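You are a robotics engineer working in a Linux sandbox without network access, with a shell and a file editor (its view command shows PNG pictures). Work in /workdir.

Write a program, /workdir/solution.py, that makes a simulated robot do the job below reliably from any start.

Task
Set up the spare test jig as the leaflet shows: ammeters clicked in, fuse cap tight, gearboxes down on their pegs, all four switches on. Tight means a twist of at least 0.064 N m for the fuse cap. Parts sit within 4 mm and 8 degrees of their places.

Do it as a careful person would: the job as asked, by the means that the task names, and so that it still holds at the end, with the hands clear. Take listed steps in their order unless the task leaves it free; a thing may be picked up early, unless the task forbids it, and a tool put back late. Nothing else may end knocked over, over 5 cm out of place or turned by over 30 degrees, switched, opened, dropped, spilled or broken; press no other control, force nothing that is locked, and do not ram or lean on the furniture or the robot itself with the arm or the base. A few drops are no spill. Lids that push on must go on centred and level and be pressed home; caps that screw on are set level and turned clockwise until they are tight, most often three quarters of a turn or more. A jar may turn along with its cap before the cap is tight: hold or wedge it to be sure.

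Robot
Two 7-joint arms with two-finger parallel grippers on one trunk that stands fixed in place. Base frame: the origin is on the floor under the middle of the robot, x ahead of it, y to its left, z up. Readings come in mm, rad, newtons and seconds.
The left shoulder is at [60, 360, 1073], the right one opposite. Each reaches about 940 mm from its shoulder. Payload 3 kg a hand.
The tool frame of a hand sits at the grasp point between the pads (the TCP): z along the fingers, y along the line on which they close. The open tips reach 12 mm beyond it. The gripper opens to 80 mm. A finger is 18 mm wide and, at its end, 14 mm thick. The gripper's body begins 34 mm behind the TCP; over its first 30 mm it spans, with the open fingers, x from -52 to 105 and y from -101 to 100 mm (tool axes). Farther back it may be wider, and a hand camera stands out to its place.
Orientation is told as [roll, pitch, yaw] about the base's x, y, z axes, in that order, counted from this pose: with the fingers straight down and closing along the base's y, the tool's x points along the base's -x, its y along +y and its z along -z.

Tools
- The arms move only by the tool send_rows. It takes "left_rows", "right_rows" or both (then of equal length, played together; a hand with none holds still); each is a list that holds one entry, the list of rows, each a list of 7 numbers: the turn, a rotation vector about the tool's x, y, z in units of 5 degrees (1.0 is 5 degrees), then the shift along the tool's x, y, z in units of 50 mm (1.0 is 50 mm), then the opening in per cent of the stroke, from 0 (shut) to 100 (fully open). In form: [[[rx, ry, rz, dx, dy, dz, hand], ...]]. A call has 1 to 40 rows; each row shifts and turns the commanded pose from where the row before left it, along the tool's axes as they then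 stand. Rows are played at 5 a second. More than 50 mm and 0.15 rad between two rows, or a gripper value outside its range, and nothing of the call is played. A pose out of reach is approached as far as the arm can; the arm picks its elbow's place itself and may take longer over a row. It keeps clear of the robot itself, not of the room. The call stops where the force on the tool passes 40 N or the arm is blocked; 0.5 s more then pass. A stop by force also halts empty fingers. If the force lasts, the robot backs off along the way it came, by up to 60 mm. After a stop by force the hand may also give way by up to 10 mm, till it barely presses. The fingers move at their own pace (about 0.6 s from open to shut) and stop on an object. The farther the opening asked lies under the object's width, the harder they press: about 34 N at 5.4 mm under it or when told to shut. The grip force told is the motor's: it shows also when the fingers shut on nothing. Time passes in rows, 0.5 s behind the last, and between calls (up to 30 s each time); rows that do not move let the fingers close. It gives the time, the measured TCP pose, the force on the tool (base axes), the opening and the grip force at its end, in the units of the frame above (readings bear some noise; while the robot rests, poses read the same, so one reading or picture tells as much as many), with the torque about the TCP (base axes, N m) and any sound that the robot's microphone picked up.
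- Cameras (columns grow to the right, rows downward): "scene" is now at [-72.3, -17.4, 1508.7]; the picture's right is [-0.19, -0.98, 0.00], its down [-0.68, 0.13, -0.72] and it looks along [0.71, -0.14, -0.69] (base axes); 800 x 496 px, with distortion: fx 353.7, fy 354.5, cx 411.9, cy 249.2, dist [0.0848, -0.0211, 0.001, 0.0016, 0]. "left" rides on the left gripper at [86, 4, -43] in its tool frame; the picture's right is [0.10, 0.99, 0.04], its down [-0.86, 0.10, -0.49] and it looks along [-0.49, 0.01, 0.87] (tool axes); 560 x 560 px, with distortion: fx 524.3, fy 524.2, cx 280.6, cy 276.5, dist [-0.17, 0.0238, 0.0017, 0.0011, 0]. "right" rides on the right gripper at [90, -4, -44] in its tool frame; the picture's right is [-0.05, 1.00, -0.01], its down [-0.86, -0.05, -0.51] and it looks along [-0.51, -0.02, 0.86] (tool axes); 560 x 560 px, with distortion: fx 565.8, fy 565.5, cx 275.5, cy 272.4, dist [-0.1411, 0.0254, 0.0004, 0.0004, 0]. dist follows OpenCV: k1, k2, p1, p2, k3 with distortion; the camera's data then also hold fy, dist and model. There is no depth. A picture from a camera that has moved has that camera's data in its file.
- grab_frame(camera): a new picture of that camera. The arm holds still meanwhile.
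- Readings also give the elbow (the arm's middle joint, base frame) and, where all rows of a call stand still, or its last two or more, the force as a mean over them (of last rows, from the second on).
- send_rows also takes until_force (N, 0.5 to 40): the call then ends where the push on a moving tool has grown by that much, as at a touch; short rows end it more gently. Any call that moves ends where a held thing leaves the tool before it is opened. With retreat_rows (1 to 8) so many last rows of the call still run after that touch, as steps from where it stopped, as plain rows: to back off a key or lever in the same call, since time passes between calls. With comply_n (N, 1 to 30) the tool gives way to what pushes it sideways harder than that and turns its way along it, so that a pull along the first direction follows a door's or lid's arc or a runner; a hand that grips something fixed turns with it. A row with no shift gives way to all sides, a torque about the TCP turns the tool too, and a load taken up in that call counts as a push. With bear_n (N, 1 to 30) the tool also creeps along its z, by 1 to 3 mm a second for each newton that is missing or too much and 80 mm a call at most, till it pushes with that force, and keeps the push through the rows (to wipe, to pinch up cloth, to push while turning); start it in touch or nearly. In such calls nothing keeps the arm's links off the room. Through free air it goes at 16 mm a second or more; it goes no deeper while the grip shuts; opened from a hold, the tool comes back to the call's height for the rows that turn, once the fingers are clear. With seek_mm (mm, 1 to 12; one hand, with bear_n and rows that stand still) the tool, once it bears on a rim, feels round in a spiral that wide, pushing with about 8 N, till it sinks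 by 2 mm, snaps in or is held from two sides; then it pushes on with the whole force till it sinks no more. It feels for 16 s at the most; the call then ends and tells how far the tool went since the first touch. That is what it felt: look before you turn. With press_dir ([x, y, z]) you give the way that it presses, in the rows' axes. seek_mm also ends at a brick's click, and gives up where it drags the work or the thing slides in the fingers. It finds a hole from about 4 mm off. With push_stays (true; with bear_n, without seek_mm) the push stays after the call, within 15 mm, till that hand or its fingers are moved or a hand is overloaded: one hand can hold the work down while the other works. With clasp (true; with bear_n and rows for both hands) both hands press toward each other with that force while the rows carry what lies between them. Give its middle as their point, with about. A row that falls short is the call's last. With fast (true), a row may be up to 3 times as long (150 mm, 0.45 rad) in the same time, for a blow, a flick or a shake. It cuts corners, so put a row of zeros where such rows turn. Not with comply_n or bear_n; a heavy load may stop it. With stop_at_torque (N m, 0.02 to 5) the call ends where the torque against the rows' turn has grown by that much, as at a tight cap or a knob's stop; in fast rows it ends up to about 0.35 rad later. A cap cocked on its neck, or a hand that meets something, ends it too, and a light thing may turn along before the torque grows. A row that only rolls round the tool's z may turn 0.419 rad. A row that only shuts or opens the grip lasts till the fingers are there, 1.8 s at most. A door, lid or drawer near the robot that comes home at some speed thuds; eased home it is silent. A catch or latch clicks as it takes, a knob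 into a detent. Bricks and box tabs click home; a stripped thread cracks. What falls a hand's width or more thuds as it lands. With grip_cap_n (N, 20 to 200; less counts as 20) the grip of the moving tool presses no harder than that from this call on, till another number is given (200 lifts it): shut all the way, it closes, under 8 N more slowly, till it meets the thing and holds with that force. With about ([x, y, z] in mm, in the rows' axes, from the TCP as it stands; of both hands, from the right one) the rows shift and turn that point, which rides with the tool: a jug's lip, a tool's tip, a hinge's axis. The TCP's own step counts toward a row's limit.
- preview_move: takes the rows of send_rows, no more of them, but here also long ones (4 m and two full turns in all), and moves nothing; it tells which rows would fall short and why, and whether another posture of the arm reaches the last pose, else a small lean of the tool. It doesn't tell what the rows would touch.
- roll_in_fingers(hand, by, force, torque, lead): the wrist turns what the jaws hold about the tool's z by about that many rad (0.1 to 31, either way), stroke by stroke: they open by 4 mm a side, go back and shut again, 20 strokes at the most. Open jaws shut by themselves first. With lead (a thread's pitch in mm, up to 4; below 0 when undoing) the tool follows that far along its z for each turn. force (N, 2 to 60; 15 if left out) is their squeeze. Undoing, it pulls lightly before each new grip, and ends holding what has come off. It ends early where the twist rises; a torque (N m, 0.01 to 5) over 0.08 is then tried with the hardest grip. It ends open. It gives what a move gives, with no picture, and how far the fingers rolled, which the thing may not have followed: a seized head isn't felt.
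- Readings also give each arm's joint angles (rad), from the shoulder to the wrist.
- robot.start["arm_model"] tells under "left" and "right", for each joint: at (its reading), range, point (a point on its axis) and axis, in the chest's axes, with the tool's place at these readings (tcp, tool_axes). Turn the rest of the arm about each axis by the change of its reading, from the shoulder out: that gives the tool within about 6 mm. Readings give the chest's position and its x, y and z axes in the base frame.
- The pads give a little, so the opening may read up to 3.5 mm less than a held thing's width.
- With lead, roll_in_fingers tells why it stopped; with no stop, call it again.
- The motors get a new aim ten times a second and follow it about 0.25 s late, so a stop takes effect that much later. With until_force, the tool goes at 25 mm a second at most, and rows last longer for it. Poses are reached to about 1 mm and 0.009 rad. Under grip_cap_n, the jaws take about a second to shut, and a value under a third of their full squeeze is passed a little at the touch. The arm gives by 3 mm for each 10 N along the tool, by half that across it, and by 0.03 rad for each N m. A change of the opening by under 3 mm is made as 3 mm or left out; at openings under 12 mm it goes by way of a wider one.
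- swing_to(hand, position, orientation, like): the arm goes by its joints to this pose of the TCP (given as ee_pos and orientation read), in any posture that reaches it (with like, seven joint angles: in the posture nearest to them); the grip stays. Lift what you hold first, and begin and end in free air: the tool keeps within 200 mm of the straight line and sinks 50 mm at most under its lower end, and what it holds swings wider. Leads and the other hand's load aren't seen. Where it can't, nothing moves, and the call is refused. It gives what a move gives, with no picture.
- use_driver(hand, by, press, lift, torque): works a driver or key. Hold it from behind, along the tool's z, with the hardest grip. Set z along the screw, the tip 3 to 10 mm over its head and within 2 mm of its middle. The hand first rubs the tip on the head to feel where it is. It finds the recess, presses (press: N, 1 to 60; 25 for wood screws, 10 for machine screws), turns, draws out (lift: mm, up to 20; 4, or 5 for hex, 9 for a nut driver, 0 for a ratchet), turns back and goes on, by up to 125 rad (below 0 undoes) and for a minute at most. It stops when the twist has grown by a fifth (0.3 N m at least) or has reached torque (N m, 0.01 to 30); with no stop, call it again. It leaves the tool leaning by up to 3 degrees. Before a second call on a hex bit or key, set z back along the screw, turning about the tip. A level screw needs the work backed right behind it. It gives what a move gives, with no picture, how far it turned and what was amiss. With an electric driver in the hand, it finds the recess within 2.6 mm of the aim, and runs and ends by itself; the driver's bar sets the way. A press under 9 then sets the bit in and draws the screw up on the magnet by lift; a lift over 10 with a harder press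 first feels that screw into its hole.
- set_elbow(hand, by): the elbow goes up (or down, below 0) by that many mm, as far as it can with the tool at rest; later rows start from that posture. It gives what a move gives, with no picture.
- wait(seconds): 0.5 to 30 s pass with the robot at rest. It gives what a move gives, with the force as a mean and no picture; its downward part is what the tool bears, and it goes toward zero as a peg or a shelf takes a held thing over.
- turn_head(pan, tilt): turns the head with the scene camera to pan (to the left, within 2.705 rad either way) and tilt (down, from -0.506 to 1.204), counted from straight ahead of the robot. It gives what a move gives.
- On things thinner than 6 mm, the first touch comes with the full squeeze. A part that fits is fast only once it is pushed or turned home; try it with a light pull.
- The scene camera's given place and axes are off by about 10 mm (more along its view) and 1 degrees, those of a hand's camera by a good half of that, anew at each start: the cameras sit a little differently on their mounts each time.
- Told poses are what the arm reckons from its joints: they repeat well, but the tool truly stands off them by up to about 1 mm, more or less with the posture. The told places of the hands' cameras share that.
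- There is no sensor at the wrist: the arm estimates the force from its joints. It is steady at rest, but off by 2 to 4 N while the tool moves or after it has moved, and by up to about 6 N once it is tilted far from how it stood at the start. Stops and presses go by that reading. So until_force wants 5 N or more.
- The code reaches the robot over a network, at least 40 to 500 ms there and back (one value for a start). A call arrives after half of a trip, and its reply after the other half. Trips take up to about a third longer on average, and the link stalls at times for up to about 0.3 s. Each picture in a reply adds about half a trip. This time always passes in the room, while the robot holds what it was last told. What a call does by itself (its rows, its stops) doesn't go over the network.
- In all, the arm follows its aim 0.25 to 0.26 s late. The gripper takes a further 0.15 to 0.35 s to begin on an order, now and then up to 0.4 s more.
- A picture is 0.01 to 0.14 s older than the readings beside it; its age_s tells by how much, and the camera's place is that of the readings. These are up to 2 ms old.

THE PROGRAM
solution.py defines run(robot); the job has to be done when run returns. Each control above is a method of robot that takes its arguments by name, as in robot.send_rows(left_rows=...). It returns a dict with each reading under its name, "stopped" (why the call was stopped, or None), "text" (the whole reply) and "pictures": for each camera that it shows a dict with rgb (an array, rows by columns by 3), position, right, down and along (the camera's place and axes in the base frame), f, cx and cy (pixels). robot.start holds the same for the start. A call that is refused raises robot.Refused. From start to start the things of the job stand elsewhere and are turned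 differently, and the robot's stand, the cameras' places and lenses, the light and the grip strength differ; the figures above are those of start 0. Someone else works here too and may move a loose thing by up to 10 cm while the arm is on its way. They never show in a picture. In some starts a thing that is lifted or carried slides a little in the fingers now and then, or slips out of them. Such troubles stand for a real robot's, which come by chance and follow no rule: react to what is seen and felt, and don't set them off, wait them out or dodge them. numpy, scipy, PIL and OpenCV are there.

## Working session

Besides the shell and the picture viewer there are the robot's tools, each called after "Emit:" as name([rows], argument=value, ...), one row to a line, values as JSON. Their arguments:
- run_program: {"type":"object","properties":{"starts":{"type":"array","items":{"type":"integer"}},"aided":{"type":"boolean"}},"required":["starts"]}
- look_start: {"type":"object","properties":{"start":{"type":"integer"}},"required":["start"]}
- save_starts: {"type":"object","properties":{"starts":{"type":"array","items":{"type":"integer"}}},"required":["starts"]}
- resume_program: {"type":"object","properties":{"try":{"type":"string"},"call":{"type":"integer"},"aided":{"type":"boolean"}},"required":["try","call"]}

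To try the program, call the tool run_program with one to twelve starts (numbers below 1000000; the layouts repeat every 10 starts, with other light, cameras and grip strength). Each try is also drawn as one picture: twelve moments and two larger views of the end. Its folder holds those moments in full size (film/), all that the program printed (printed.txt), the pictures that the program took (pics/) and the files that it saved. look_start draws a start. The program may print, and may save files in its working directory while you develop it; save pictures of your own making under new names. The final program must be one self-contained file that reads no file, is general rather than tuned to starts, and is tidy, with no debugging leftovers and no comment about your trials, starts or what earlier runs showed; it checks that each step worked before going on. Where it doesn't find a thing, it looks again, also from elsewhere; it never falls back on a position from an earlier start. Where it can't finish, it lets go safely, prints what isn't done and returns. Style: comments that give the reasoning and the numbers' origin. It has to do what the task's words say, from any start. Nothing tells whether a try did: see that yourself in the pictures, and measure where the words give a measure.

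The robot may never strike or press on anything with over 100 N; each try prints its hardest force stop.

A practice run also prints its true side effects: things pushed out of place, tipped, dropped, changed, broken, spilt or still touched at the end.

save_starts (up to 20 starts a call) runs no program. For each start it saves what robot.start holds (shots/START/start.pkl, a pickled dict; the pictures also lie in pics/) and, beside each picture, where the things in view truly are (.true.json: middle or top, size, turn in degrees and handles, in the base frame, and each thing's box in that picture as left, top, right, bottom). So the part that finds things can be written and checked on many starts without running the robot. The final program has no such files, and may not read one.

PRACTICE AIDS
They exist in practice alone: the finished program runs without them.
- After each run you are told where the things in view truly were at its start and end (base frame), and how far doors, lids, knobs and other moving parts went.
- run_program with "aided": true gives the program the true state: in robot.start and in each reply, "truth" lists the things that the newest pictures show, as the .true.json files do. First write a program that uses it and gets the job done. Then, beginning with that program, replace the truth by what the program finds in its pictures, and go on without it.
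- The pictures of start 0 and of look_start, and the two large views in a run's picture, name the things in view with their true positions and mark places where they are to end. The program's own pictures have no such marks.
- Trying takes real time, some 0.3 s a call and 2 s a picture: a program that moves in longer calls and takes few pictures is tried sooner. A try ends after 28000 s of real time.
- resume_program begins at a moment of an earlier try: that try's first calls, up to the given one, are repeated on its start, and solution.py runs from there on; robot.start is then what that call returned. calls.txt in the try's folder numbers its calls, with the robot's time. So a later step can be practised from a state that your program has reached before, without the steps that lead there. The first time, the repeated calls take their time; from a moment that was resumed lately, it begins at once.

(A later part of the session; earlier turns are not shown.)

View /workdir/shots/0/pics/000_left.png

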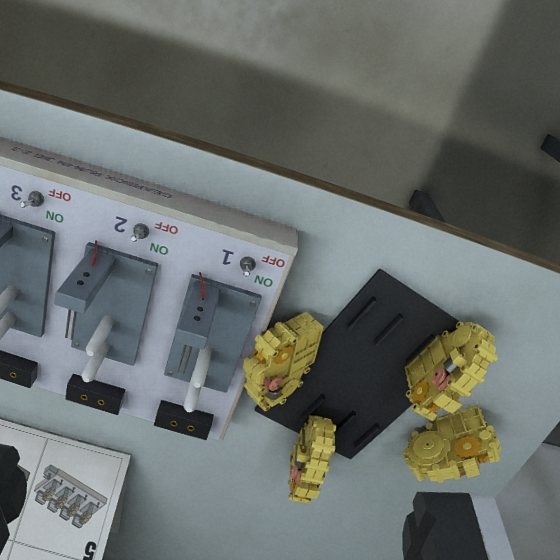

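View /workdir/shots/0/pics/000_right.png

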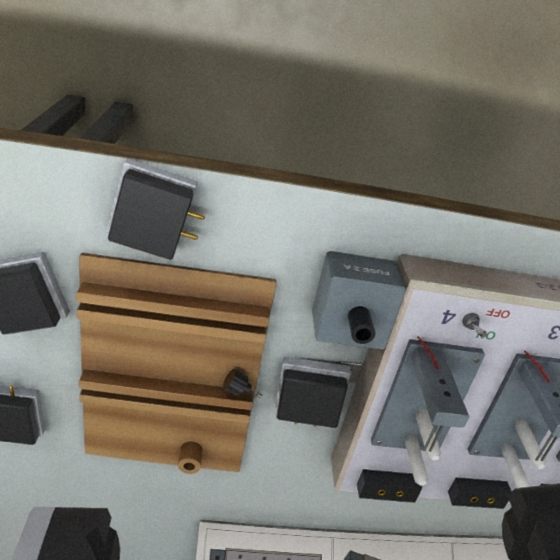

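```bash
cd /workdir && cat > summ.py <<'E'
import json,sys
for s in range(20):
    t=json.load(open(f'shots/{s}/pics/000_scene.true.json'))['things']
    print('start',s)
    for x in t:
        if 'size' in x: print('   ',x['name'],x['centre'],x['size'],x['yaw'],x['tilt'],x['foot_top_z'])
        elif 'first' in x['name'] or 'fourth' in x['name']: print('   ',x['name'],x['pivot'],x['axis'],x['now'])
E
python3 summ.py
python3 -c "
from PIL import Image
for k in range(2):
    im=Image.new('RGB',(1600,1500))
    for i in range(5):
        s=k*5+i
        a=Image.open(f'shots/{s}/pics/000_scene.png').crop((200,90,680,340)).resize((576,300),Image.LANCZOS)
        im.paste(a,(0,i*300))
        im.paste(Image.open(f'shots/{s}/pics/000_left.png').rotate(180).resize((300,300)),(600,i*300))
        im.paste(Image.open(f'shots/{s}/pics/000_right.png').rotate(180).resize((300,300)),(900,i*300))
    im.crop((0,0,1200,1500)).save(f'pics/ov{k}.png')
"
```

```text
start 0
    yellow gearbox [750.0, 218.0, 781.0] [40.0, 108.0, 78.0] -119.0 0 [742.0, 820.0]
    yellow gearbox [774.0, 51.0, 775.0] [40.0, 108.0, 78.0] 77.0 47 [725.0, 825.0]
    yellow gearbox [897.0, 95.0, 781.0] [40.0, 108.0, 78.0] -100.0 0 [742.0, 820.0]
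    yellow gearbox [872.0, 258.0, 775.0] [40.0, 108.0, 78.0] 30.0 0 [736.0, 814.0]
    plug-in ammeter [699.0, -716.0, 750.0] [63.0, 28.0, 70.0] 81.0 90 [736.0, 763.0]
    plug-in ammeter [564.0, -665.0, 750.0] [63.0, 28.0, 70.0] -173.0 90 [736.0, 763.0]
    plug-in ammeter [692.0, -411.0, 753.0] [63.0, 28.0, 70.0] -100.0 90 [736.0, 770.0]
    plug-in ammeter [494.0, -526.0, 750.0] [63.0, 28.0, 70.0] -23.0 90 [736.0, 763.0]
    fuse cap [675.0, -472.0, 752.0] [20.0, 20.0, 37.0] 13.0 90 [742.0, 762.0]
    spare jig first switch [655.0, 10.0, 788.0] [0.23, 0.97, 0.0] -0.0
    spare jig fourth switch [588.0, -279.0, 788.0] [0.23, 0.97, 0.0] -0.0
    meter holder [669.0, -545.0, 751.0] [168.0, 247.0, 30.0] -102.0 0 [736.0, 765.0]
start 1
    yellow gearbox [820.0, 284.0, 775.0] [41.0, 110.0, 80.0] -102.0 0 [735.0, 815.0]
    yellow gearbox [694.0, 300.0, 778.0] [41.0, 110.0, 80.0] 90.0 17 [734.0, 822.0]
    yellow gearbox [917.0, 215.0, 775.0] [41.0, 110.0, 80.0] 174.0 0 [735.0, 815.0]
    yellow gearbox [925.0, 484.0, 775.0] [41.0, 110.0, 80.0] 165.0 0 [735.0, 815.0]
    plug-in ammeter [900.0, -372.0, 753.0] [65.0, 28.0, 72.0] -170.0 90 [735.0, 771.0]
    plug-in ammeter [729.0, -195.0, 749.0] [65.0, 28.0, 72.0] 86.0 90 [735.0, 763.0]
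    plug-in ammeter [789.0, -304.0, 765.0] [65.0, 28.0, 72.0] 105.0 55 [733.0, 797.0]
    plug-in ammeter [547.0, -241.0, 749.0] [65.0, 28.0, 72.0] 151.0 90 [735.0, 763.0]
    fuse cap [656.0, -194.0, 745.0] [21.0, 21.0, 38.0] 57.0 90 [735.0, 756.0]
    spare jig first switch [639.0, 242.0, 789.0] [0.1, 1.0, 0.0] -0.0
    spare jig fourth switch [608.0, -61.0, 789.0] [0.1, 1.0, 0.0] -0.0
    gearbox holder [776.0, 428.0, 742.0] [149.0, 239.0, 14.0] -68.0 0 [735.0, 749.0]
    meter holder [740.0, -354.0, 750.0] [172.0, 253.0, 30.0] -75.0 0 [735.0, 765.0]
start 2
    yellow gearbox [714.0, 625.0, 781.0] [42.0, 114.0, 83.0] 126.0 0 [740.0, 823.0]
    yellow gearbox [773.0, 427.0, 788.0] [42.0, 114.0, 83.0] 15.0 0 [746.0, 829.0]
    yellow gearbox [916.0, 399.0, 781.0] [42.0, 114.0, 83.0] -5.0 0 [740.0, 823.0]
    yellow gearbox [913.0, 602.0, 781.0] [42.0, 114.0, 83.0] -133.0 0 [740.0, 823.0]
    plug-in ammeter [666.0, -154.0, 779.0] [67.0, 29.0, 75.0] 135.0 69 [745.0, 814.0]
    plug-in ammeter [526.0, -235.0, 755.0] [67.0, 29.0, 75.0] -112.0 90 [740.0, 769.0]
    plug-in ammeter [680.0, -105.0, 758.0] [67.0, 29.0, 75.0] -167.0 83 [738.0, 777.0]
    plug-in ammeter [774.0, -353.0, 758.0] [67.0, 29.0, 75.0] 87.0 90 [740.0, 777.0]
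    fuse cap [547.0, -77.0, 751.0] [22.0, 22.0, 39.0] 89.0 90 [740.0, 762.0]
    spare jig fourth switch [593.0, 19.0, 796.0] [0.1, 1.0, 0.0] -0.0
    meter holder [697.0, -228.0, 756.0] [179.0, 263.0, 32.0] -96.0 0 [740.0, 771.0]
start 3
    yellow gearbox [733.0, 372.0, 784.0] [43.0, 116.0, 84.0] 86.0 0 [742.0, 826.0]
    yellow gearbox [622.0, 433.0, 784.0] [43.0, 116.0, 84.0] 25.0 2 [741.0, 828.0]
    yellow gearbox [907.0, 488.0, 779.0] [43.0, 116.0, 84.0] 117.0 23 [718.0, 840.0]
    yellow gearbox [856.0, 265.0, 778.0] [43.0, 116.0, 84.0] -171.0 0 [736.0, 820.0]
    plug-in ammeter [706.0, -317.0, 765.0] [68.0, 30.0, 76.0] 92.0 65 [736.0, 794.0]
    plug-in ammeter [849.0, -98.0, 751.0] [68.0, 30.0, 76.0] 172.0 90 [736.0, 765.0]
    plug-in ammeter [871.0, -20.0, 762.0] [68.0, 30.0, 76.0] 86.0 51 [726.0, 797.0]
    plug-in ammeter [826.0, -225.0, 757.0] [68.0, 30.0, 76.0] 151.0 90 [742.0, 772.0]
    fuse cap [585.0, -442.0, 747.0] [22.0, 22.0, 40.0] 62.0 90 [736.0, 758.0]
    spare jig first switch [590.0, 265.0, 792.0] [0.07, 1.0, 0.0] -0.0
    meter holder [731.0, -305.0, 752.0] [181.0, 266.0, 32.0] -88.0 0 [736.0, 768.0]
    gearbox holder [724.0, 417.0, 743.0] [137.0, 244.0, 14.0] -94.0 0 [736.0, 750.0]
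start 4
    yellow gearbox [566.0, 461.0, 774.0] [43.0, 117.0, 85.0] 83.0 0 [731.0, 817.0]
    yellow gearbox [578.0, 290.0, 780.0] [43.0, 117.0, 85.0] -80.0 0 [737.0, 823.0]
    yellow gearbox [879.0, 330.0, 774.0] [43.0, 117.0, 85.0] 145.0 0 [731.0, 817.0]
    yellow gearbox [613.0, 243.0, 778.0] [43.0, 117.0, 85.0] -82.0 10 [727.0, 829.0]
    plug-in ammeter [847.0, -249.0, 756.0] [69.0, 30.0, 77.0] 150.0 62 [724.0, 787.0]
    plug-in ammeter [738.0, -483.0, 750.0] [69.0, 30.0, 77.0] 97.0 89 [731.0, 769.0]
    plug-in ammeter [596.0, -323.0, 747.0] [69.0, 30.0, 77.0] -63.0 90 [731.0, 762.0]
    plug-in ammeter [866.0, -466.0, 753.0] [69.0, 30.0, 77.0] -100.0 91 [731.0, 774.0]
    fuse cap [760.0, -382.0, 749.0] [22.0, 22.0, 40.0] -16.0 90 [735.0, 762.0]
    spare jig fourth switch [594.0, -139.0, 789.0] [-0.12, 0.99, 0.0] -0.0
    gearbox holder [662.0, 349.0, 738.0] [147.0, 258.0, 14.0] -80.0 0 [731.0, 746.0]
    meter holder [788.0, -364.0, 748.0] [183.0, 270.0, 32.0] -95.0 0 [731.0, 764.0]
start 5
    yellow gearbox [694.0, 229.0, 784.0] [37.0, 101.0, 74.0] 8.0 0 [748.0, 821.0]
    yellow gearbox [640.0, 66.0, 784.0] [37.0, 101.0, 74.0] 29.0 0 [748.0, 821.0]
    yellow gearbox [888.0, -63.0, 784.0] [37.0, 101.0, 74.0] 115.0 0 [748.0, 821.0]
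    yellow gearbox [844.0, 248.0, 784.0] [37.0, 101.0, 74.0] 56.0 0 [748.0, 821.0]
    plug-in ammeter [832.0, -568.0, 764.0] [60.0, 26.0, 66.0] -120.0 84 [746.0, 781.0]
    plug-in ammeter [762.0, -717.0, 764.0] [60.0, 26.0, 66.0] 148.0 84 [746.0, 782.0]
    plug-in ammeter [655.0, -681.0, 768.0] [60.0, 26.0, 66.0] 90.0 94 [748.0, 789.0]
    fuse cap [501.0, -585.0, 757.0] [19.0, 19.0, 35.0] 7.0 90 [748.0, 767.0]
    spare jig first switch [623.0, -52.0, 797.0] [0.22, 0.98, 0.0] -0.0
    spare jig fourth switch [562.0, -325.0, 797.0] [0.22, 0.98, 0.0] -0.0
    gearbox holder [810.0, 106.0, 755.0] [136.0, 223.0, 15.0] -97.0 0 [748.0, 763.0]
start 6
    yellow gearbox [750.0, 416.0, 778.0] [37.0, 102.0, 74.0] -8.0 0 [741.0, 815.0]
    yellow gearbox [663.0, 369.0, 771.0] [37.0, 102.0, 74.0] 138.0 0 [734.0, 808.0]
    yellow gearbox [918.0, 421.0, 771.0] [37.0, 102.0, 74.0] -101.0 0 [734.0, 808.0]
    yellow gearbox [710.0, 634.0, 771.0] [37.0, 102.0, 74.0] 178.0 0 [734.0, 808.0]
    plug-in ammeter [788.0, -398.0, 747.0] [60.0, 26.0, 66.0] -2.0 90 [734.0, 761.0]
    plug-in ammeter [641.0, -349.0, 747.0] [60.0, 26.0, 66.0] 176.0 90 [734.0, 761.0]
    plug-in ammeter [930.0, -328.0, 751.0] [60.0, 26.0, 66.0] -150.0 88 [734.0, 769.0]
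    plug-in ammeter [664.0, -417.0, 747.0] [60.0, 26.0, 66.0] 46.0 90 [734.0, 761.0]
    fuse cap [917.0, -252.0, 744.0] [19.0, 19.0, 35.0] -2.0 90 [732.0, 755.0]
    spare jig first switch [625.0, 281.0, 784.0] [-0.05, 1.0, 0.0] -0.0
    meter holder [784.0, -277.0, 748.0] [159.0, 233.0, 28.0] -77.0 0 [734.0, 762.0]
    gearbox holder [725.0, 469.0, 742.0] [138.0, 223.0, 15.0] -85.0 0 [734.0, 750.0]
start 7
    yellow gearbox [743.0, 419.0, 771.0] [40.0, 110.0, 80.0] 6.0 0 [731.0, 811.0]
    yellow gearbox [580.0, 202.0, 771.0] [40.0, 110.0, 80.0] 29.0 0 [731.0, 811.0]
    yellow gearbox [925.0, 320.0, 777.0] [40.0, 110.0, 80.0] 75.0 0 [737.0, 817.0]
    yellow gearbox [856.0, 67.0, 771.0] [40.0, 110.0, 80.0] -6.0 0 [731.0, 811.0]
    plug-in ammeter [594.0, -557.0, 749.0] [64.0, 28.0, 72.0] 126.0 86 [731.0, 767.0]
    plug-in ammeter [716.0, -551.0, 751.0] [64.0, 28.0, 72.0] 23.0 95 [731.0, 770.0]
    plug-in ammeter [674.0, -312.0, 749.0] [64.0, 28.0, 72.0] -108.0 90 [731.0, 766.0]
    plug-in ammeter [788.0, -378.0, 750.0] [64.0, 28.0, 72.0] 38.0 94 [731.0, 769.0]
    fuse cap [915.0, -432.0, 742.0] [21.0, 21.0, 38.0] 45.0 90 [731.0, 752.0]
    spare jig first switch [592.0, 108.0, 785.0] [0.1, 0.99, 0.0] -0.0
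    spare jig fourth switch [561.0, -192.0, 785.0] [0.1, 0.99, 0.0] -0.0
    meter holder [639.0, -447.0, 747.0] [171.0, 252.0, 30.0] -96.0 0 [731.0, 762.0]
    gearbox holder [800.0, 247.0, 738.0] [143.0, 260.0, 14.0] -87.0 0 [731.0, 745.0]
start 8
    yellow gearbox [790.0, 478.0, 786.0] [43.0, 118.0, 86.0] -85.0 0 [744.0, 829.0]
    yellow gearbox [700.0, 333.0, 786.0] [43.0, 118.0, 86.0] 105.0 0 [744.0, 829.0]
    yellow gearbox [922.0, 461.0, 786.0] [43.0, 118.0, 86.0] 18.0 0 [744.0, 829.0]
    yellow gearbox [940.0, 250.0, 786.0] [43.0, 118.0, 86.0] -101.0 0 [744.0, 829.0]
    plug-in ammeter [678.0, -466.0, 759.0] [69.0, 30.0, 77.0] 76.0 90 [744.0, 774.0]
    plug-in ammeter [664.0, -316.0, 777.0] [69.0, 30.0, 77.0] -173.0 95 [750.0, 803.0]
    plug-in ammeter [791.0, -399.0, 765.0] [69.0, 30.0, 77.0] 129.0 90 [750.0, 780.0]
    plug-in ammeter [876.0, -295.0, 763.0] [69.0, 30.0, 77.0] 121.0 94 [744.0, 783.0]
    fuse cap [626.0, -444.0, 764.0] [22.0, 22.0, 41.0] -115.0 180 [744.0, 784.0]
    spare jig first switch [685.0, 237.0, 801.0] [0.2, 0.98, 0.0] -0.0
    meter holder [705.0, -338.0, 760.0] [184.0, 271.0, 32.0] -103.0 0 [744.0, 776.0]
start 9
    yellow gearbox [821.0, 204.0, 789.0] [42.0, 115.0, 83.0] 80.0 38 [743.0, 835.0]
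    yellow gearbox [653.0, 339.0, 788.0] [42.0, 115.0, 83.0] -171.0 0 [746.0, 829.0]
    yellow gearbox [728.0, 445.0, 788.0] [42.0, 115.0, 83.0] -92.0 0 [746.0, 829.0]
    yellow gearbox [861.0, 420.0, 788.0] [42.0, 115.0, 83.0] 74.0 0 [746.0, 829.0]
    plug-in ammeter [665.0, -537.0, 766.0] [67.0, 30.0, 75.0] 103.0 87 [745.0, 787.0]
    plug-in ammeter [898.0, -472.0, 761.0] [67.0, 30.0, 75.0] -178.0 90 [746.0, 775.0]
    plug-in ammeter [544.0, -494.0, 761.0] [67.0, 30.0, 75.0] 76.0 90 [746.0, 775.0]
    plug-in ammeter [909.0, -377.0, 761.0] [67.0, 30.0, 75.0] -4.0 90 [746.0, 775.0]
    fuse cap [835.0, -296.0, 757.0] [22.0, 22.0, 40.0] 67.0 90 [746.0, 768.0]
    spare jig first switch [641.0, 175.0, 802.0] [0.23, 0.97, 0.0] -0.0
    spare jig fourth switch [570.0, -134.0, 802.0] [0.23, 0.97, 0.0] -0.0
    meter holder [720.0, -448.0, 762.0] [179.0, 263.0, 32.0] -99.0 0 [746.0, 778.0]
    gearbox holder [813.0, 300.0, 753.0] [135.0, 222.0, 14.0] -109.0 0 [746.0, 760.0]
start 10
    yellow gearbox [750.0, 218.0, 781.0] [40.0, 108.0, 78.0] -119.0 0 [742.0, 820.0]
    yellow gearbox [774.0, 51.0, 775.0] [40.0, 108.0, 78.0] 77.0 47 [725.0, 825.0]
    yellow gearbox [897.0, 95.0, 781.0] [40.0, 108.0, 78.0] -100.0 0 [742.0, 820.0]
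    yellow gearbox [872.0, 258.0, 775.0] [40.0, 108.0, 78.0] 30.0 0 [736.0, 814.0]
    plug-in ammeter [699.0, -716.0, 750.0] [63.0, 28.0, 70.0] 81.0 90 [736.0, 763.0]
    plug-in ammeter [564.0, -665.0, 750.0] [63.0, 28.0, 70.0] -173.0 90 [736.0, 763.0]
    plug-in ammeter [692.0, -411.0, 753.0] [63.0, 28.0, 70.0] -100.0 90 [736.0, 770.0]
    plug-in ammeter [494.0, -526.0, 750.0] [63.0, 28.0, 70.0] -23.0 90 [736.0, 763.0]
    fuse cap [675.0, -472.0, 752.0] [20.0, 20.0, 37.0] 13.0 90 [742.0, 762.0]
    spare jig first switch [655.0, 10.0, 788.0] [0.23, 0.97, 0.0] -0.0
    spare jig fourth switch [588.0, -279.0, 788.0] [0.23, 0.97, 0.0] -0.0
    meter holder [669.0, -545.0, 751.0] [168.0, 247.0, 30.0] -102.0 0 [736.0, 765.0]
    gearbox holder [804.0, 146.0, 743.0] [144.0, 230.0, 14.0] -119.0 0 [736.0, 750.0]
start 11
    yellow gearbox [820.0, 284.0, 775.0] [41.0, 110.0, 80.0] -102.0 0 [735.0, 815.0]
    yellow gearbox [694.0, 300.0, 778.0] [41.0, 110.0, 80.0] 90.0 17 [734.0, 822.0]
    yellow gearbox [917.0, 215.0, 775.0] [41.0, 110.0, 80.0] 174.0 0 [735.0, 815.0]
    yellow gearbox [925.0, 484.0, 775.0] [41.0, 110.0, 80.0] 165.0 0 [735.0, 815.0]
    plug-in ammeter [900.0, -372.0, 753.0] [65.0, 28.0, 72.0] -170.0 90 [735.0, 771.0]
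    plug-in ammeter [729.0, -195.0, 749.0] [65.0, 28.0, 72.0] 86.0 90 [735.0, 763.0]
    plug-in ammeter [789.0, -304.0, 765.0] [65.0, 28.0, 72.0] 105.0 55 [733.0, 797.0]
    plug-in ammeter [547.0, -241.0, 749.0] [65.0, 28.0, 72.0] 151.0 90 [735.0, 763.0]
    fuse cap [656.0, -194.0, 745.0] [21.0, 21.0, 38.0] 57.0 90 [735.0, 756.0]
    spare jig first switch [639.0, 242.0, 789.0] [0.1, 1.0, 0.0] -0.0
    spare jig fourth switch [608.0, -61.0, 789.0] [0.1, 1.0, 0.0] -0.0
    meter holder [740.0, -354.0, 750.0] [172.0, 253.0, 30.0] -75.0 0 [735.0, 765.0]
start 12
    yellow gearbox [714.0, 625.0, 781.0] [42.0, 114.0, 83.0] 126.0 0 [740.0, 823.0]
    yellow gearbox [773.0, 427.0, 788.0] [42.0, 114.0, 83.0] 15.0 0 [746.0, 829.0]
    yellow gearbox [915.0, 399.0, 781.0] [42.0, 114.0, 83.0] -5.0 0 [740.0, 823.0]
    yellow gearbox [913.0, 602.0, 781.0] [42.0, 114.0, 83.0] -133.0 0 [740.0, 823.0]
    plug-in ammeter [666.0, -154.0, 779.0] [67.0, 29.0, 75.0] 135.0 69 [745.0, 814.0]
    plug-in ammeter [526.0, -235.0, 755.0] [67.0, 29.0, 75.0] -112.0 90 [740.0, 769.0]
    plug-in ammeter [680.0, -105.0, 758.0] [67.0, 29.0, 75.0] -167.0 83 [738.0, 777.0]
    plug-in ammeter [775.0, -352.0, 758.0] [67.0, 29.0, 75.0] 87.0 90 [740.0, 777.0]
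    fuse cap [547.0, -77.0, 751.0] [22.0, 22.0, 39.0] 89.0 90 [740.0, 762.0]
    spare jig first switch [624.0, 333.0, 796.0] [0.1, 1.0, 0.0] -0.0
    spare jig fourth switch [593.0, 19.0, 796.0] [0.1, 1.0, 0.0] -0.0
    meter holder [697.0, -228.0, 756.0] [179.0, 263.0, 32.0] -96.0 0 [740.0, 771.0]
start 13
    yellow gearbox [733.0, 372.0, 784.0] [43.0, 116.0, 84.0] 86.0 0 [742.0, 826.0]
    yellow gearbox [622.0, 433.0, 784.0] [43.0, 116.0, 84.0] 25.0 2 [741.0, 828.0]
    yellow gearbox [907.0, 488.0, 779.0] [43.0, 116.0, 84.0] 117.0 23 [718.0, 840.0]
    yellow gearbox [856.0, 264.0, 778.0] [43.0, 116.0, 84.0] -171.0 0 [736.0, 820.0]
    plug-in ammeter [706.0, -317.0, 765.0] [68.0, 30.0, 76.0] 92.0 65 [736.0, 794.0]
    plug-in ammeter [849.0, -99.0, 751.0] [68.0, 30.0, 76.0] 172.0 90 [736.0, 765.0]
    plug-in ammeter [871.0, -20.0, 762.0] [68.0, 30.0, 76.0] 86.0 51 [726.0, 797.0]
    plug-in ammeter [826.0, -226.0, 757.0] [68.0, 30.0, 76.0] 151.0 90 [742.0, 772.0]
    fuse cap [585.0, -442.0, 747.0] [22.0, 22.0, 40.0] 62.0 90 [736.0, 758.0]
    spare jig first switch [590.0, 265.0, 792.0] [0.07, 1.0, 0.0] -0.0
    meter holder [731.0, -306.0, 752.0] [181.0, 266.0, 32.0] -88.0 0 [736.0, 768.0]
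    gearbox holder [724.0, 417.0, 743.0] [137.0, 244.0, 14.0] -94.0 0 [736.0, 750.0]
start 14
    yellow gearbox [566.0, 461.0, 774.0] [43.0, 117.0, 85.0] 83.0 0 [731.0, 817.0]
    yellow gearbox [578.0, 290.0, 780.0] [43.0, 117.0, 85.0] -80.0 0 [737.0, 823.0]
    yellow gearbox [879.0, 330.0, 774.0] [43.0, 117.0, 85.0] 145.0 0 [731.0, 817.0]
    yellow gearbox [613.0, 243.0, 778.0] [43.0, 117.0, 85.0] -82.0 10 [727.0, 829.0]
    plug-in ammeter [847.0, -249.0, 756.0] [69.0, 30.0, 77.0] 150.0 62 [724.0, 787.0]
    plug-in ammeter [738.0, -483.0, 750.0] [69.0, 30.0, 77.0] 97.0 89 [731.0, 769.0]
    plug-in ammeter [596.0, -323.0, 747.0] [69.0, 30.0, 77.0] -63.0 90 [731.0, 762.0]
    plug-in ammeter [866.0, -466.0, 753.0] [69.0, 30.0, 77.0] -100.0 91 [731.0, 774.0]
    fuse cap [760.0, -383.0, 749.0] [22.0, 22.0, 40.0] -16.0 90 [735.0, 762.0]
    spare jig fourth switch [594.0, -139.0, 789.0] [-0.12, 0.99, 0.0] -0.0
    gearbox holder [662.0, 349.0, 738.0] [147.0, 258.0, 14.0] -80.0 0 [731.0, 746.0]
    meter holder [788.0, -364.0, 748.0] [183.0, 270.0, 32.0] -95.0 0 [731.0, 764.0]
start 15
    yellow gearbox [694.0, 229.0, 784.0] [37.0, 101.0, 74.0] 8.0 0 [748.0, 821.0]
    yellow gearbox [640.0, 66.0, 784.0] [37.0, 101.0, 74.0] 29.0 0 [748.0, 821.0]
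    yellow gearbox [888.0, -63.0, 784.0] [37.0, 101.0, 74.0] 115.0 0 [748.0, 821.0]
    yellow gearbox [844.0, 248.0, 784.0] [37.0, 101.0, 74.0] 56.0 0 [748.0, 821.0]
    plug-in ammeter [832.0, -568.0, 764.0] [60.0, 26.0, 66.0] -120.0 84 [746.0, 781.0]
    plug-in ammeter [762.0, -717.0, 764.0] [60.0, 26.0, 66.0] 148.0 84 [746.0, 782.0]
    plug-in ammeter [814.0, -664.0, 764.0] [60.0, 26.0, 66.0] 172.0 90 [748.0, 781.0]
    plug-in ammeter [655.0, -681.0, 768.0] [60.0, 26.0, 66.0] 90.0 94 [748.0, 789.0]
    fuse cap [501.0, -585.0, 757.0] [19.0, 19.0, 35.0] 7.0 90 [748.0, 767.0]
    spare jig fourth switch [562.0, -325.0, 797.0] [0.22, 0.98, 0.0] -0.0
start 16
    yellow gearbox [750.0, 416.0, 778.0] [37.0, 102.0, 74.0] -8.0 0 [741.0, 815.0]
    yellow gearbox [663.0, 369.0, 771.0] [37.0, 102.0, 74.0] 138.0 0 [734.0, 808.0]
    yellow gearbox [918.0, 421.0, 771.0] [37.0, 102.0, 74.0] -101.0 0 [734.0, 808.0]
    yellow gearbox [710.0, 634.0, 771.0] [37.0, 102.0, 74.0] 178.0 0 [734.0, 808.0]
    plug-in ammeter [788.0, -398.0, 747.0] [60.0, 26.0, 66.0] -2.0 90 [734.0, 761.0]
    plug-in ammeter [641.0, -349.0, 747.0] [60.0, 26.0, 66.0] 176.0 90 [734.0, 761.0]
    plug-in ammeter [930.0, -328.0, 751.0] [60.0, 26.0, 66.0] -150.0 88 [734.0, 769.0]
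    plug-in ammeter [664.0, -417.0, 747.0] [60.0, 26.0, 66.0] 46.0 90 [734.0, 761.0]
    fuse cap [917.0, -252.0, 744.0] [19.0, 19.0, 35.0] -2.0 90 [732.0, 755.0]
    spare jig first switch [625.0, 281.0, 784.0] [-0.05, 1.0, 0.0] -0.0
    spare jig fourth switch [640.0, 2.0, 784.0] [-0.05, 1.0, 0.0] -0.0
    gearbox holder [725.0, 469.0, 742.0] [138.0, 223.0, 15.0] -85.0 0 [734.0, 750.0]
start 17
    yellow gearbox [743.0, 420.0, 771.0] [40.0, 110.0, 80.0] 6.0 0 [731.0, 811.0]
    yellow gearbox [580.0, 202.0, 771.0] [40.0, 110.0, 80.0] 29.0 0 [731.0, 811.0]
    yellow gearbox [925.0, 320.0, 777.0] [40.0, 110.0, 80.0] 75.0 0 [737.0, 817.0]
    yellow gearbox [856.0, 67.0, 771.0] [40.0, 110.0, 80.0] -6.0 0 [731.0, 811.0]
    plug-in ammeter [595.0, -556.0, 749.0] [64.0, 28.0, 72.0] 126.0 86 [731.0, 767.0]
    plug-in ammeter [716.0, -551.0, 751.0] [64.0, 28.0, 72.0] 24.0 95 [731.0, 770.0]
    plug-in ammeter [674.0, -312.0, 749.0] [64.0, 28.0, 72.0] -108.0 90 [731.0, 766.0]
    plug-in ammeter [788.0, -377.0, 750.0] [64.0, 28.0, 72.0] 38.0 94 [731.0, 769.0]
    fuse cap [915.0, -432.0, 742.0] [21.0, 21.0, 38.0] 45.0 90 [731.0, 752.0]
    spare jig first switch [592.0, 108.0, 785.0] [0.1, 0.99, 0.0] -0.0
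    spare jig fourth switch [561.0, -192.0, 785.0] [0.1, 0.99, 0.0] -0.0
    meter holder [639.0, -447.0, 747.0] [171.0, 252.0, 30.0] -96.0 0 [731.0, 762.0]
    gearbox holder [799.0, 247.0, 738.0] [143.0, 260.0, 14.0] -87.0 0 [731.0, 745.0]
start 18
    yellow gearbox [790.0, 478.0, 786.0] [43.0, 118.0, 86.0] -85.0 0 [744.0, 829.0]
    yellow gearbox [700.0, 333.0, 786.0] [43.0, 118.0, 86.0] 105.0 0 [744.0, 829.0]
    yellow gearbox [922.0, 461.0, 786.0] [43.0, 118.0, 86.0] 18.0 0 [744.0, 829.0]
    yellow gearbox [940.0, 250.0, 786.0] [43.0, 118.0, 86.0] -101.0 0 [744.0, 829.0]
    plug-in ammeter [678.0, -466.0, 759.0] [69.0, 30.0, 77.0] 76.0 90 [744.0, 774.0]
    plug-in ammeter [664.0, -316.0, 777.0] [69.0, 30.0, 77.0] -173.0 95 [750.0, 803.0]
    plug-in ammeter [791.0, -399.0, 765.0] [69.0, 30.0, 77.0] 129.0 90 [750.0, 780.0]
    plug-in ammeter [876.0, -295.0, 763.0] [69.0, 30.0, 77.0] 121.0 94 [744.0, 783.0]
    fuse cap [626.0, -444.0, 764.0] [22.0, 22.0, 41.0] -115.0 180 [744.0, 784.0]
    spare jig fourth switch [619.0, -81.0, 801.0] [0.2, 0.98, 0.0] -0.0
    spare jig first switch [686.0, 237.0, 801.0] [0.2, 0.98, 0.0] -0.0
    meter holder [705.0, -338.0, 760.0] [184.0, 271.0, 32.0] -103.0 0 [744.0, 776.0]
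start 19
    yellow gearbox [821.0, 204.0, 789.0] [42.0, 115.0, 83.0] 80.0 38 [743.0, 835.0]
    yellow gearbox [653.0, 339.0, 788.0] [42.0, 115.0, 83.0] -171.0 0 [746.0, 829.0]
    yellow gearbox [728.0, 445.0, 788.0] [42.0, 115.0, 83.0] -92.0 0 [746.0, 829.0]
    yellow gearbox [861.0, 420.0, 788.0] [42.0, 115.0, 83.0] 74.0 0 [746.0, 829.0]
    plug-in ammeter [665.0, -537.0, 766.0] [67.0, 30.0, 75.0] 103.0 87 [745.0, 787.0]
    plug-in ammeter [898.0, -472.0, 761.0] [67.0, 30.0, 75.0] -178.0 90 [746.0, 775.0]
    plug-in ammeter [544.0, -494.0, 761.0] [67.0, 30.0, 75.0] 76.0 90 [746.0, 775.0]
    plug-in ammeter [909.0, -377.0, 761.0] [67.0, 30.0, 75.0] -4.0 90 [746.0, 775.0]
    fuse cap [835.0, -296.0, 757.0] [22.0, 22.0, 40.0] 67.0 90 [746.0, 768.0]
    spare jig first switch [641.0, 175.0, 802.0] [0.23, 0.97, 0.0] -0.0
    spare jig fourth switch [570.0, -134.0, 802.0] [0.23, 0.97, 0.0] -0.0
    gearbox holder [813.0, 300.0, 753.0] [135.0, 222.0, 14.0] -109.0 0 [746.0, 760.0]
```

View /workdir/pics/ov0.png

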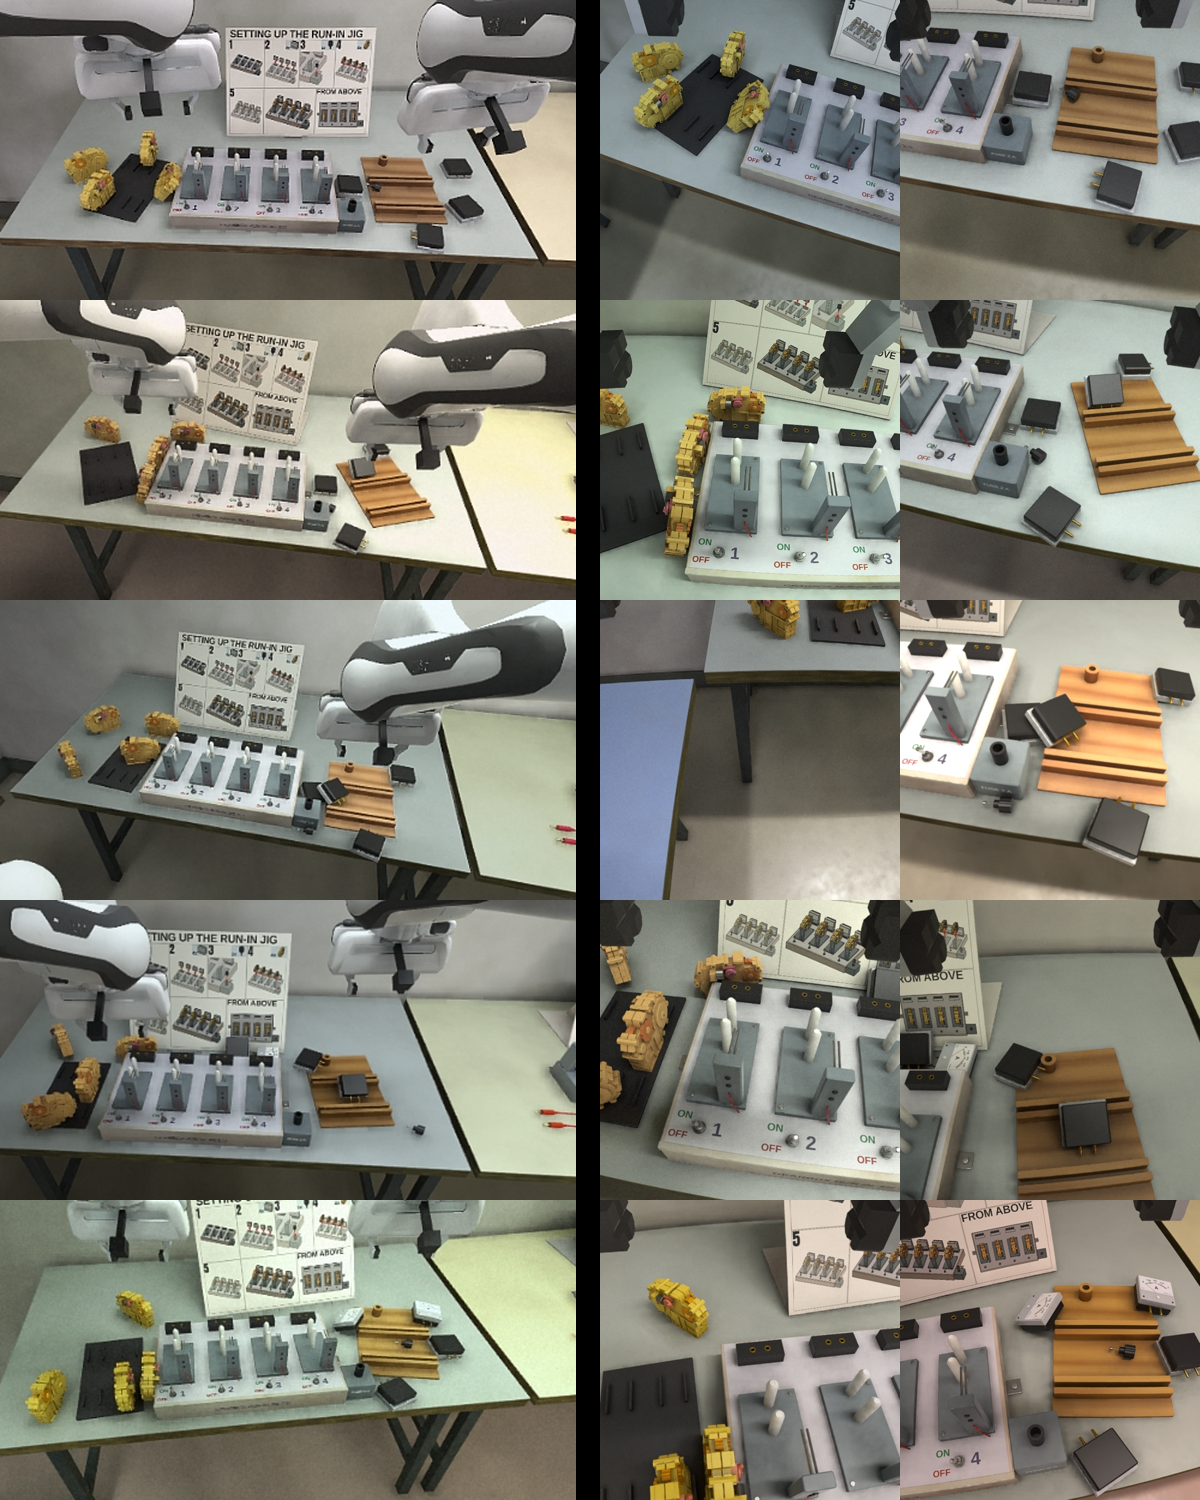

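View /workdir/pics/ov1.png

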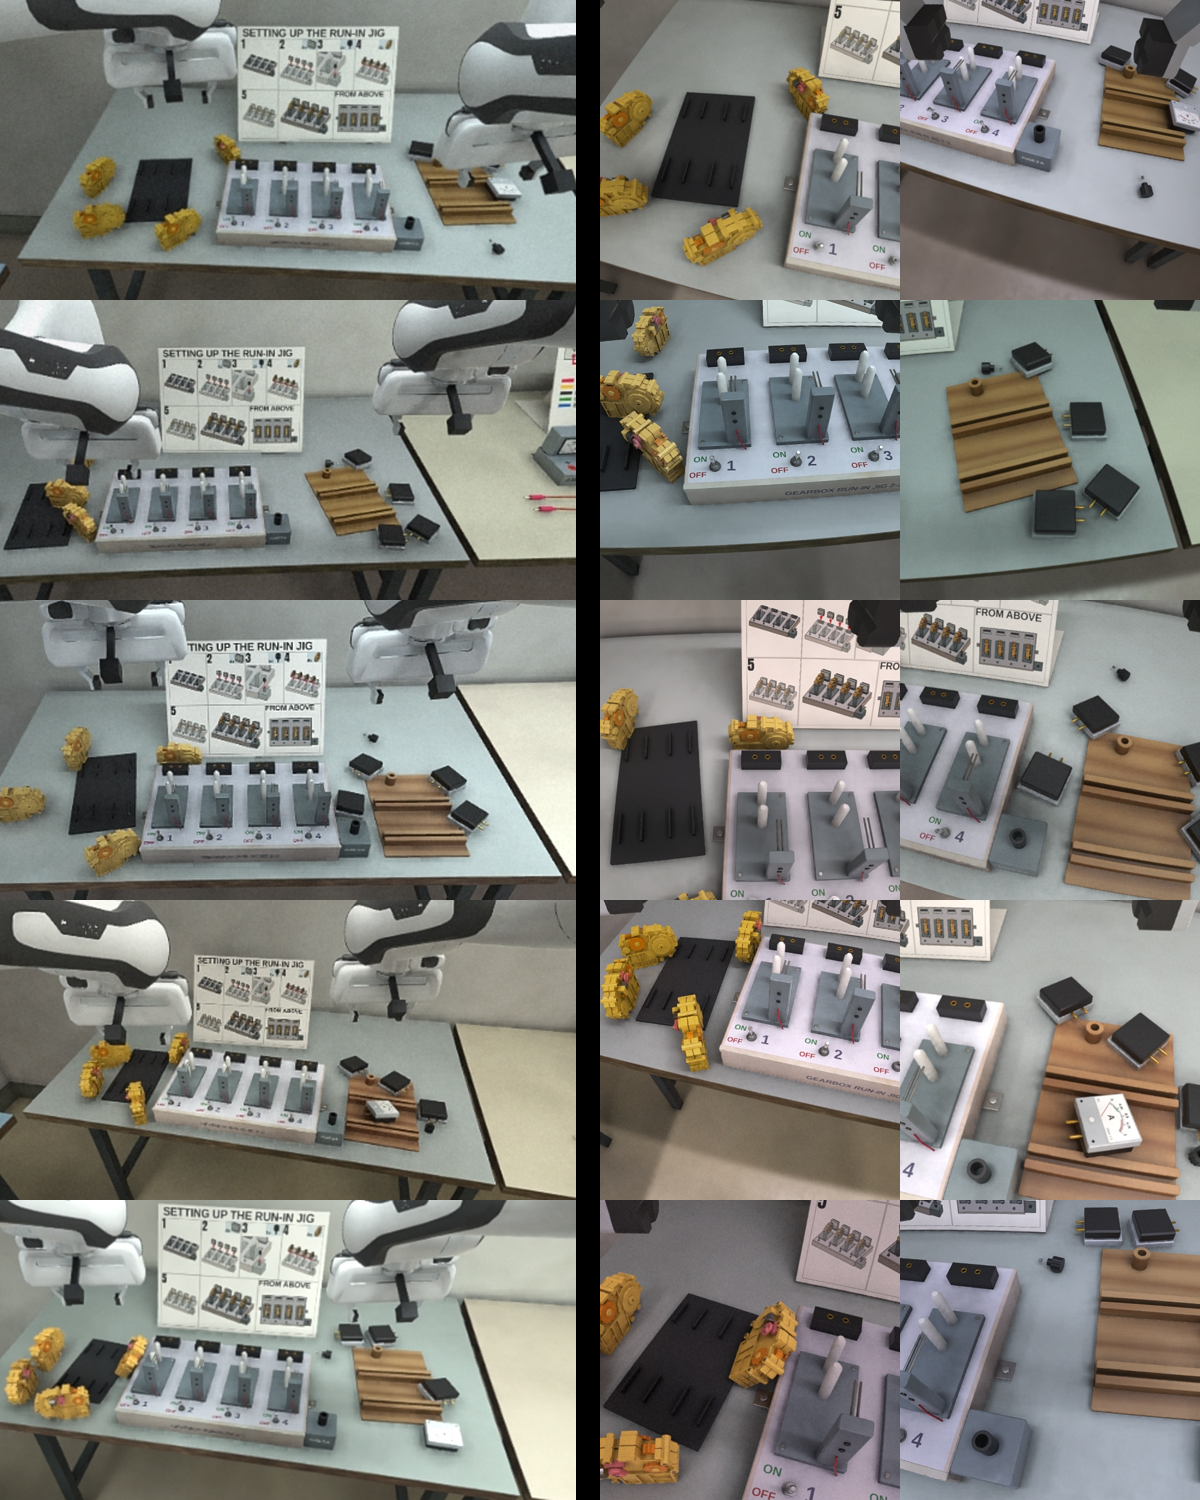

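```bash
mkdir -p /workdir/dev && cd /workdir && cat > dev/base0.py <<'E'
import numpy as np, cv2, time
from scipy.spatial.transform import Rotation as Rot
R0 = np.diag([-1.0, 1.0, -1.0])
def rpy2R(o): return Rot.from_euler('xyz', o).as_matrix() @ R0
def R2rpy(R): return Rot.from_matrix(R @ R0.T).as_euler('xyz')
def rotv(v): return Rot.from_rotvec(v).as_matrix()
def logR(R): return Rot.from_matrix(R).as_rotvec()
def unit(v): v = np.asarray(v, float); return v / np.linalg.norm(v)
class Bot:
    def __init__(s, robot):
        s.r = robot; s.last = robot.start
        s.mount = {}
        for h in ('left', 'right'):
            if h in robot.start.get('pictures', {}):
                c = robot.start['pictures'][h]; p, R = s.pose(h)
                s.mount[h] = (R.T @ (c['position'] - p), R.T @ np.array([c['right'], c['down'], c['along']]).T)
    def pose(s, h): return np.array(s.last[h + '_ee_pos']), rpy2R(s.last[h + '_orientation'])
    def rows(s, h, poses, grip, step=45, ang=0.13):
        p, R = s.pose(h); out = []
        for p1, R1 in poses:
            rv = logR(R.T @ R1); d = np.asarray(p1) - p
            n = max(1, int(np.ceil(max(np.linalg.norm(d) / step, np.linalg.norm(rv) / ang))))
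            for i in range(n):
                out.append([*(np.degrees(rv / n) / 5), *(R.T @ d / n / 50), grip]); R = R @ rotv(rv / n)
            p = np.asarray(p1, float)
        return [[float(x) for x in r] for r in out]
    def move(s, h, p, R, grip=100, step=45, ang=0.13, **kw):
        rows = s.rows(h, [(p, R)], grip, step, ang)
        for i in range(0, len(rows), 40):
            s.last = s.r.send_rows(**{h + '_rows': [rows[i:i + 40]]}, **kw)
            if s.last['stopped']: print('stopped', s.last['stopped']); break
        q, Q = s.pose(h)
        print(h, 'move err', np.round(q - p, 1), np.round(np.degrees(logR(R.T @ Q)), 2), 't', s.last['time_s'], list(s.last.get('pictures', {})))
        return s.last
    def campose(s, h, target, dist, yaw, elev):
        """camera looks at target from azimuth yaw (deg; heading), elev deg below horizontal"""
        y, e = np.radians([yaw, elev])
        al = np.array([np.cos(y) * np.cos(e), np.sin(y) * np.cos(e), -np.sin(e)])
        rt = np.array([-np.sin(y), np.cos(y), 0]); dn = np.cross(al, rt)
        C = np.array([rt, dn, al]).T
        t, M = s.mount[h]; U, _, V = np.linalg.svd(C @ M.T); R = U @ V
        return np.asarray(target) - dist * al - R @ t, R
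    def look(s, h, *a):
        s.move(h, *s.campose(h, *a))
        r = s.r.grab_frame(camera=h)
        return r['pictures'][h]
E
cat dev/base0.py > solution.py; cat >> solution.py <<'E'
def run(robot):
    import os, sys
    print(os.getcwd(), os.cpu_count())
    b = Bot(robot)
    t0=time.time()
    b.look('right', [980,-210,850], 330, -13, 30)
    print(b.last['text'])
    b.look('right', [1000,-130,900], 190, -13, 28)
    b.look('right', [965,-290,900], 190, -13, 28)
    b.look('right', [945,-290,810], 190, -13, 35)
    b.look('right', [975,-130,810], 190, -13, 35)
    b.look('right', [700,-290,790], 300, -13, 80)
    b.look('right', [700,-290,790], 250, 30, 50)
    b.look('right', [600,-370,790], 200, -13, 75)
    b.look('right', [675,-472,752], 170, -13, 65)
    b.look('right', [494,-526,752], 170, -13, 65)
    b.look('right', [494,-526,752], 200, -90, 45)
    b.look('left', [750,218,790], 300, -29, 70)
    b.look('left', [750,218,790], 220, -29, 88)
    b.look('left', [750,218,790], 220, 61, 50)
    b.look('left', [872,258,790], 220, 30, 50)
    b.look('left', [897,95,790], 220, -10, 50)
    r=robot.grab_frame(camera='scene'); print(r['text'], r.keys())
    print(time.time()-t0)
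E
```

```text
(no output)
```

Emit:
run_program(starts=[0], aided=true)

```text
start 0: the program ran to its end; ended at 43 s after 33 calls; force stops 0; side effects: none; picture: runs/002_start0/film.png
truly, at the start (base frame, mm): yellow gearbox middle [750.0, 218.0, 781.0], turned -119.0 degrees; yellow gearbox middle [774.0, 51.0, 775.0], turned 77.0 degrees; yellow gearbox middle [897.0, 95.0, 781.0], turned -100.0 degrees; yellow gearbox middle [872.0, 258.0, 775.0], turned 30.0 degrees; plug-in ammeter middle [699.0, -716.0, 750.0], turned 81.0 degrees; plug-in ammeter middle [564.0, -665.0, 750.0], turned -173.0 degrees; plug-in ammeter middle [692.0, -411.0, 753.0], turned -100.0 degrees; plug-in ammeter middle [494.0, -526.0, 750.0], turned -23.0 degrees; fuse cap middle [675.0, -472.0, 752.0], turned 13.0 degrees; spare jig first switch middle [652.0, 11.0, 799.0], turned to -0.0 degrees (shut 0.0, open 32.0); spare jig fourth switch middle [585.0, -278.0, 799.0], turned to -0.0 degrees (shut 0.0, open 32.0); spare jig second switch middle [630.0, -85.0, 799.0], turned to -0.0 degrees (shut 0.0, open 32.0); spare jig third switch middle [608.0, -182.0, 799.0], turned to -0.0 degrees (shut 0.0, open 32.0); meter holder middle [669.0, -545.0, 751.0], turned -102.0 degrees
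truly, at the end (base frame, mm): yellow gearbox middle [750.0, 218.0, 781.0], turned -119.0 degrees; yellow gearbox middle [774.0, 51.0, 775.0], turned 77.0 degrees; yellow gearbox middle [897.0, 95.0, 781.0], turned -100.0 degrees; yellow gearbox middle [872.0, 258.0, 775.0], turned 30.0 degrees; plug-in ammeter middle [699.0, -716.0, 750.0], turned 81.0 degrees; plug-in ammeter middle [564.0, -665.0, 750.0], turned -173.0 degrees; plug-in ammeter middle [692.0, -411.0, 753.0], turned -100.0 degrees; plug-in ammeter middle [494.0, -526.0, 750.0], turned -23.0 degrees; gearbox holder middle [804.0, 146.0, 743.0], turned -119.0 degrees; meter holder middle [669.0, -545.0, 751.0], turned -102.0 degrees
truly, parts that move: spare jig first switch turns from 0 (shut) to 32 (open) degrees: -0 at the start, -0 to -0 on the way, -0 at the end; spare jig fourth switch turns from 0 (shut) to 32 (open) degrees: -0 at the start, -0 to -0 on the way, -0 at the end; spare jig second switch turns from 0 (shut) to 32 (open) degrees: -0 at the start, -0 to -0 on the way, -0 at the end; spare jig third switch turns from 0 (shut) to 32 (open) degrees: -0 at the start, -0 to -0 on the way, -0 at the end
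/workdir/runs/002_start0 2
right move err [-0.7  0.6 -0.2] [ 0.07  0.14 -0.09] t 2.9 []
time_s: 2.9
left_ee_pos: [520.9, 26.7, 1140.3]
left_orientation: [-0.002, -0.004, 0.0]
left_contact_force: [2.4, -0.3, 0.8]
left_moment: [-0.03, 0.17, -0.01]
left_gripper_width: 80.1
left_gripper_force: 0.2
left_joint angles: [0.485, 0.023, 0.143, 1.862, -0.003, 1.253, 0.63]
left_elbow: [132.9, 307.8, 1386.7]
right_ee_pos: [800.7, -159.2, 1021.1]
right_orientation: [-0.042, -0.508, -0.169]
right_contact_force: [1.8, -0.5, -0.5]
right_moment: [0.03, 0.02, 0.04]
right_gripper_width: 80.1
right_gripper_force: 0.0
right_joint angles: [0.112, 0.552, 0.222, 1.564, -0.609, 0.674, 0.871]
right_elbow: [289.8, -316.0, 1300.2]
right joints allow a turn about the tool's z of: [1.396, -4.712]
chest position: [-0.3, -0.2, 1072.9]
chest axes: [[1.0, 0.0001, 0.0001], [-0.0001, 1.0, 0.0001], [-0.0001, -0.0001, 1.0]]
head pan, tilt: [-0.188, 0.761]
right move err [-24.9  -9.    3.3] [-0.18  0.24 -0.28] t 5.3 []
right move err [-1.4  1.1  0.1] [-0.2   0.14  0.07] t 7.5 []
right move err [ 1.4 -1.   0.4] [ 0.24 -0.26  0.11] t 9.2 []
right move err [-10.7 -52.4  -0.4] [-0.09  0.14 -0.01] t 11.4 []
right move err [-0.3  1.2 -0.3] [-0.05 -0.17  0.3 ] t 15.0 []
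right move err [0.7 0.4 1. ] [-0.14 -0.12 -0.32] t 17.8 []
right move err [-0.4  0.6 -0.7] [0.16 0.12 0.12] t 20.3 []
right move err [-0.5 -0.9 -0.7] [-0.33  0.32  0.14] t 22.4 []
right move err [-0.3  0.3 -0.3] [ 0.14 -0.49  0.03] t 24.7 []
right move err [ 0.1 -0.8 -0.2] [ 0.13  0.17 -0.18] t 28.9 []
left move err [0.2 0.3 0.1] [0.1  0.33 0.33] t 31.4 []
left move err [-21.3  11.5  27.9] [-0.78 -6.22 -0.36] t 33.6 []
left move err [0.3 0.3 0.7] [-0.19  0.03 -0.14] t 37.4 []
left move err [ 0.3  0.2 -0.1] [ 0.16 -0.11  0.24] t 39.8 []
left move err [-0.8 -0.4 -0.7] [-0.08  0.09 -0.15] t 42.3 []
taken dict_keys(['stopped', 'text', 'taken', 'truth', 'pictures'])
36.45118045806885
```

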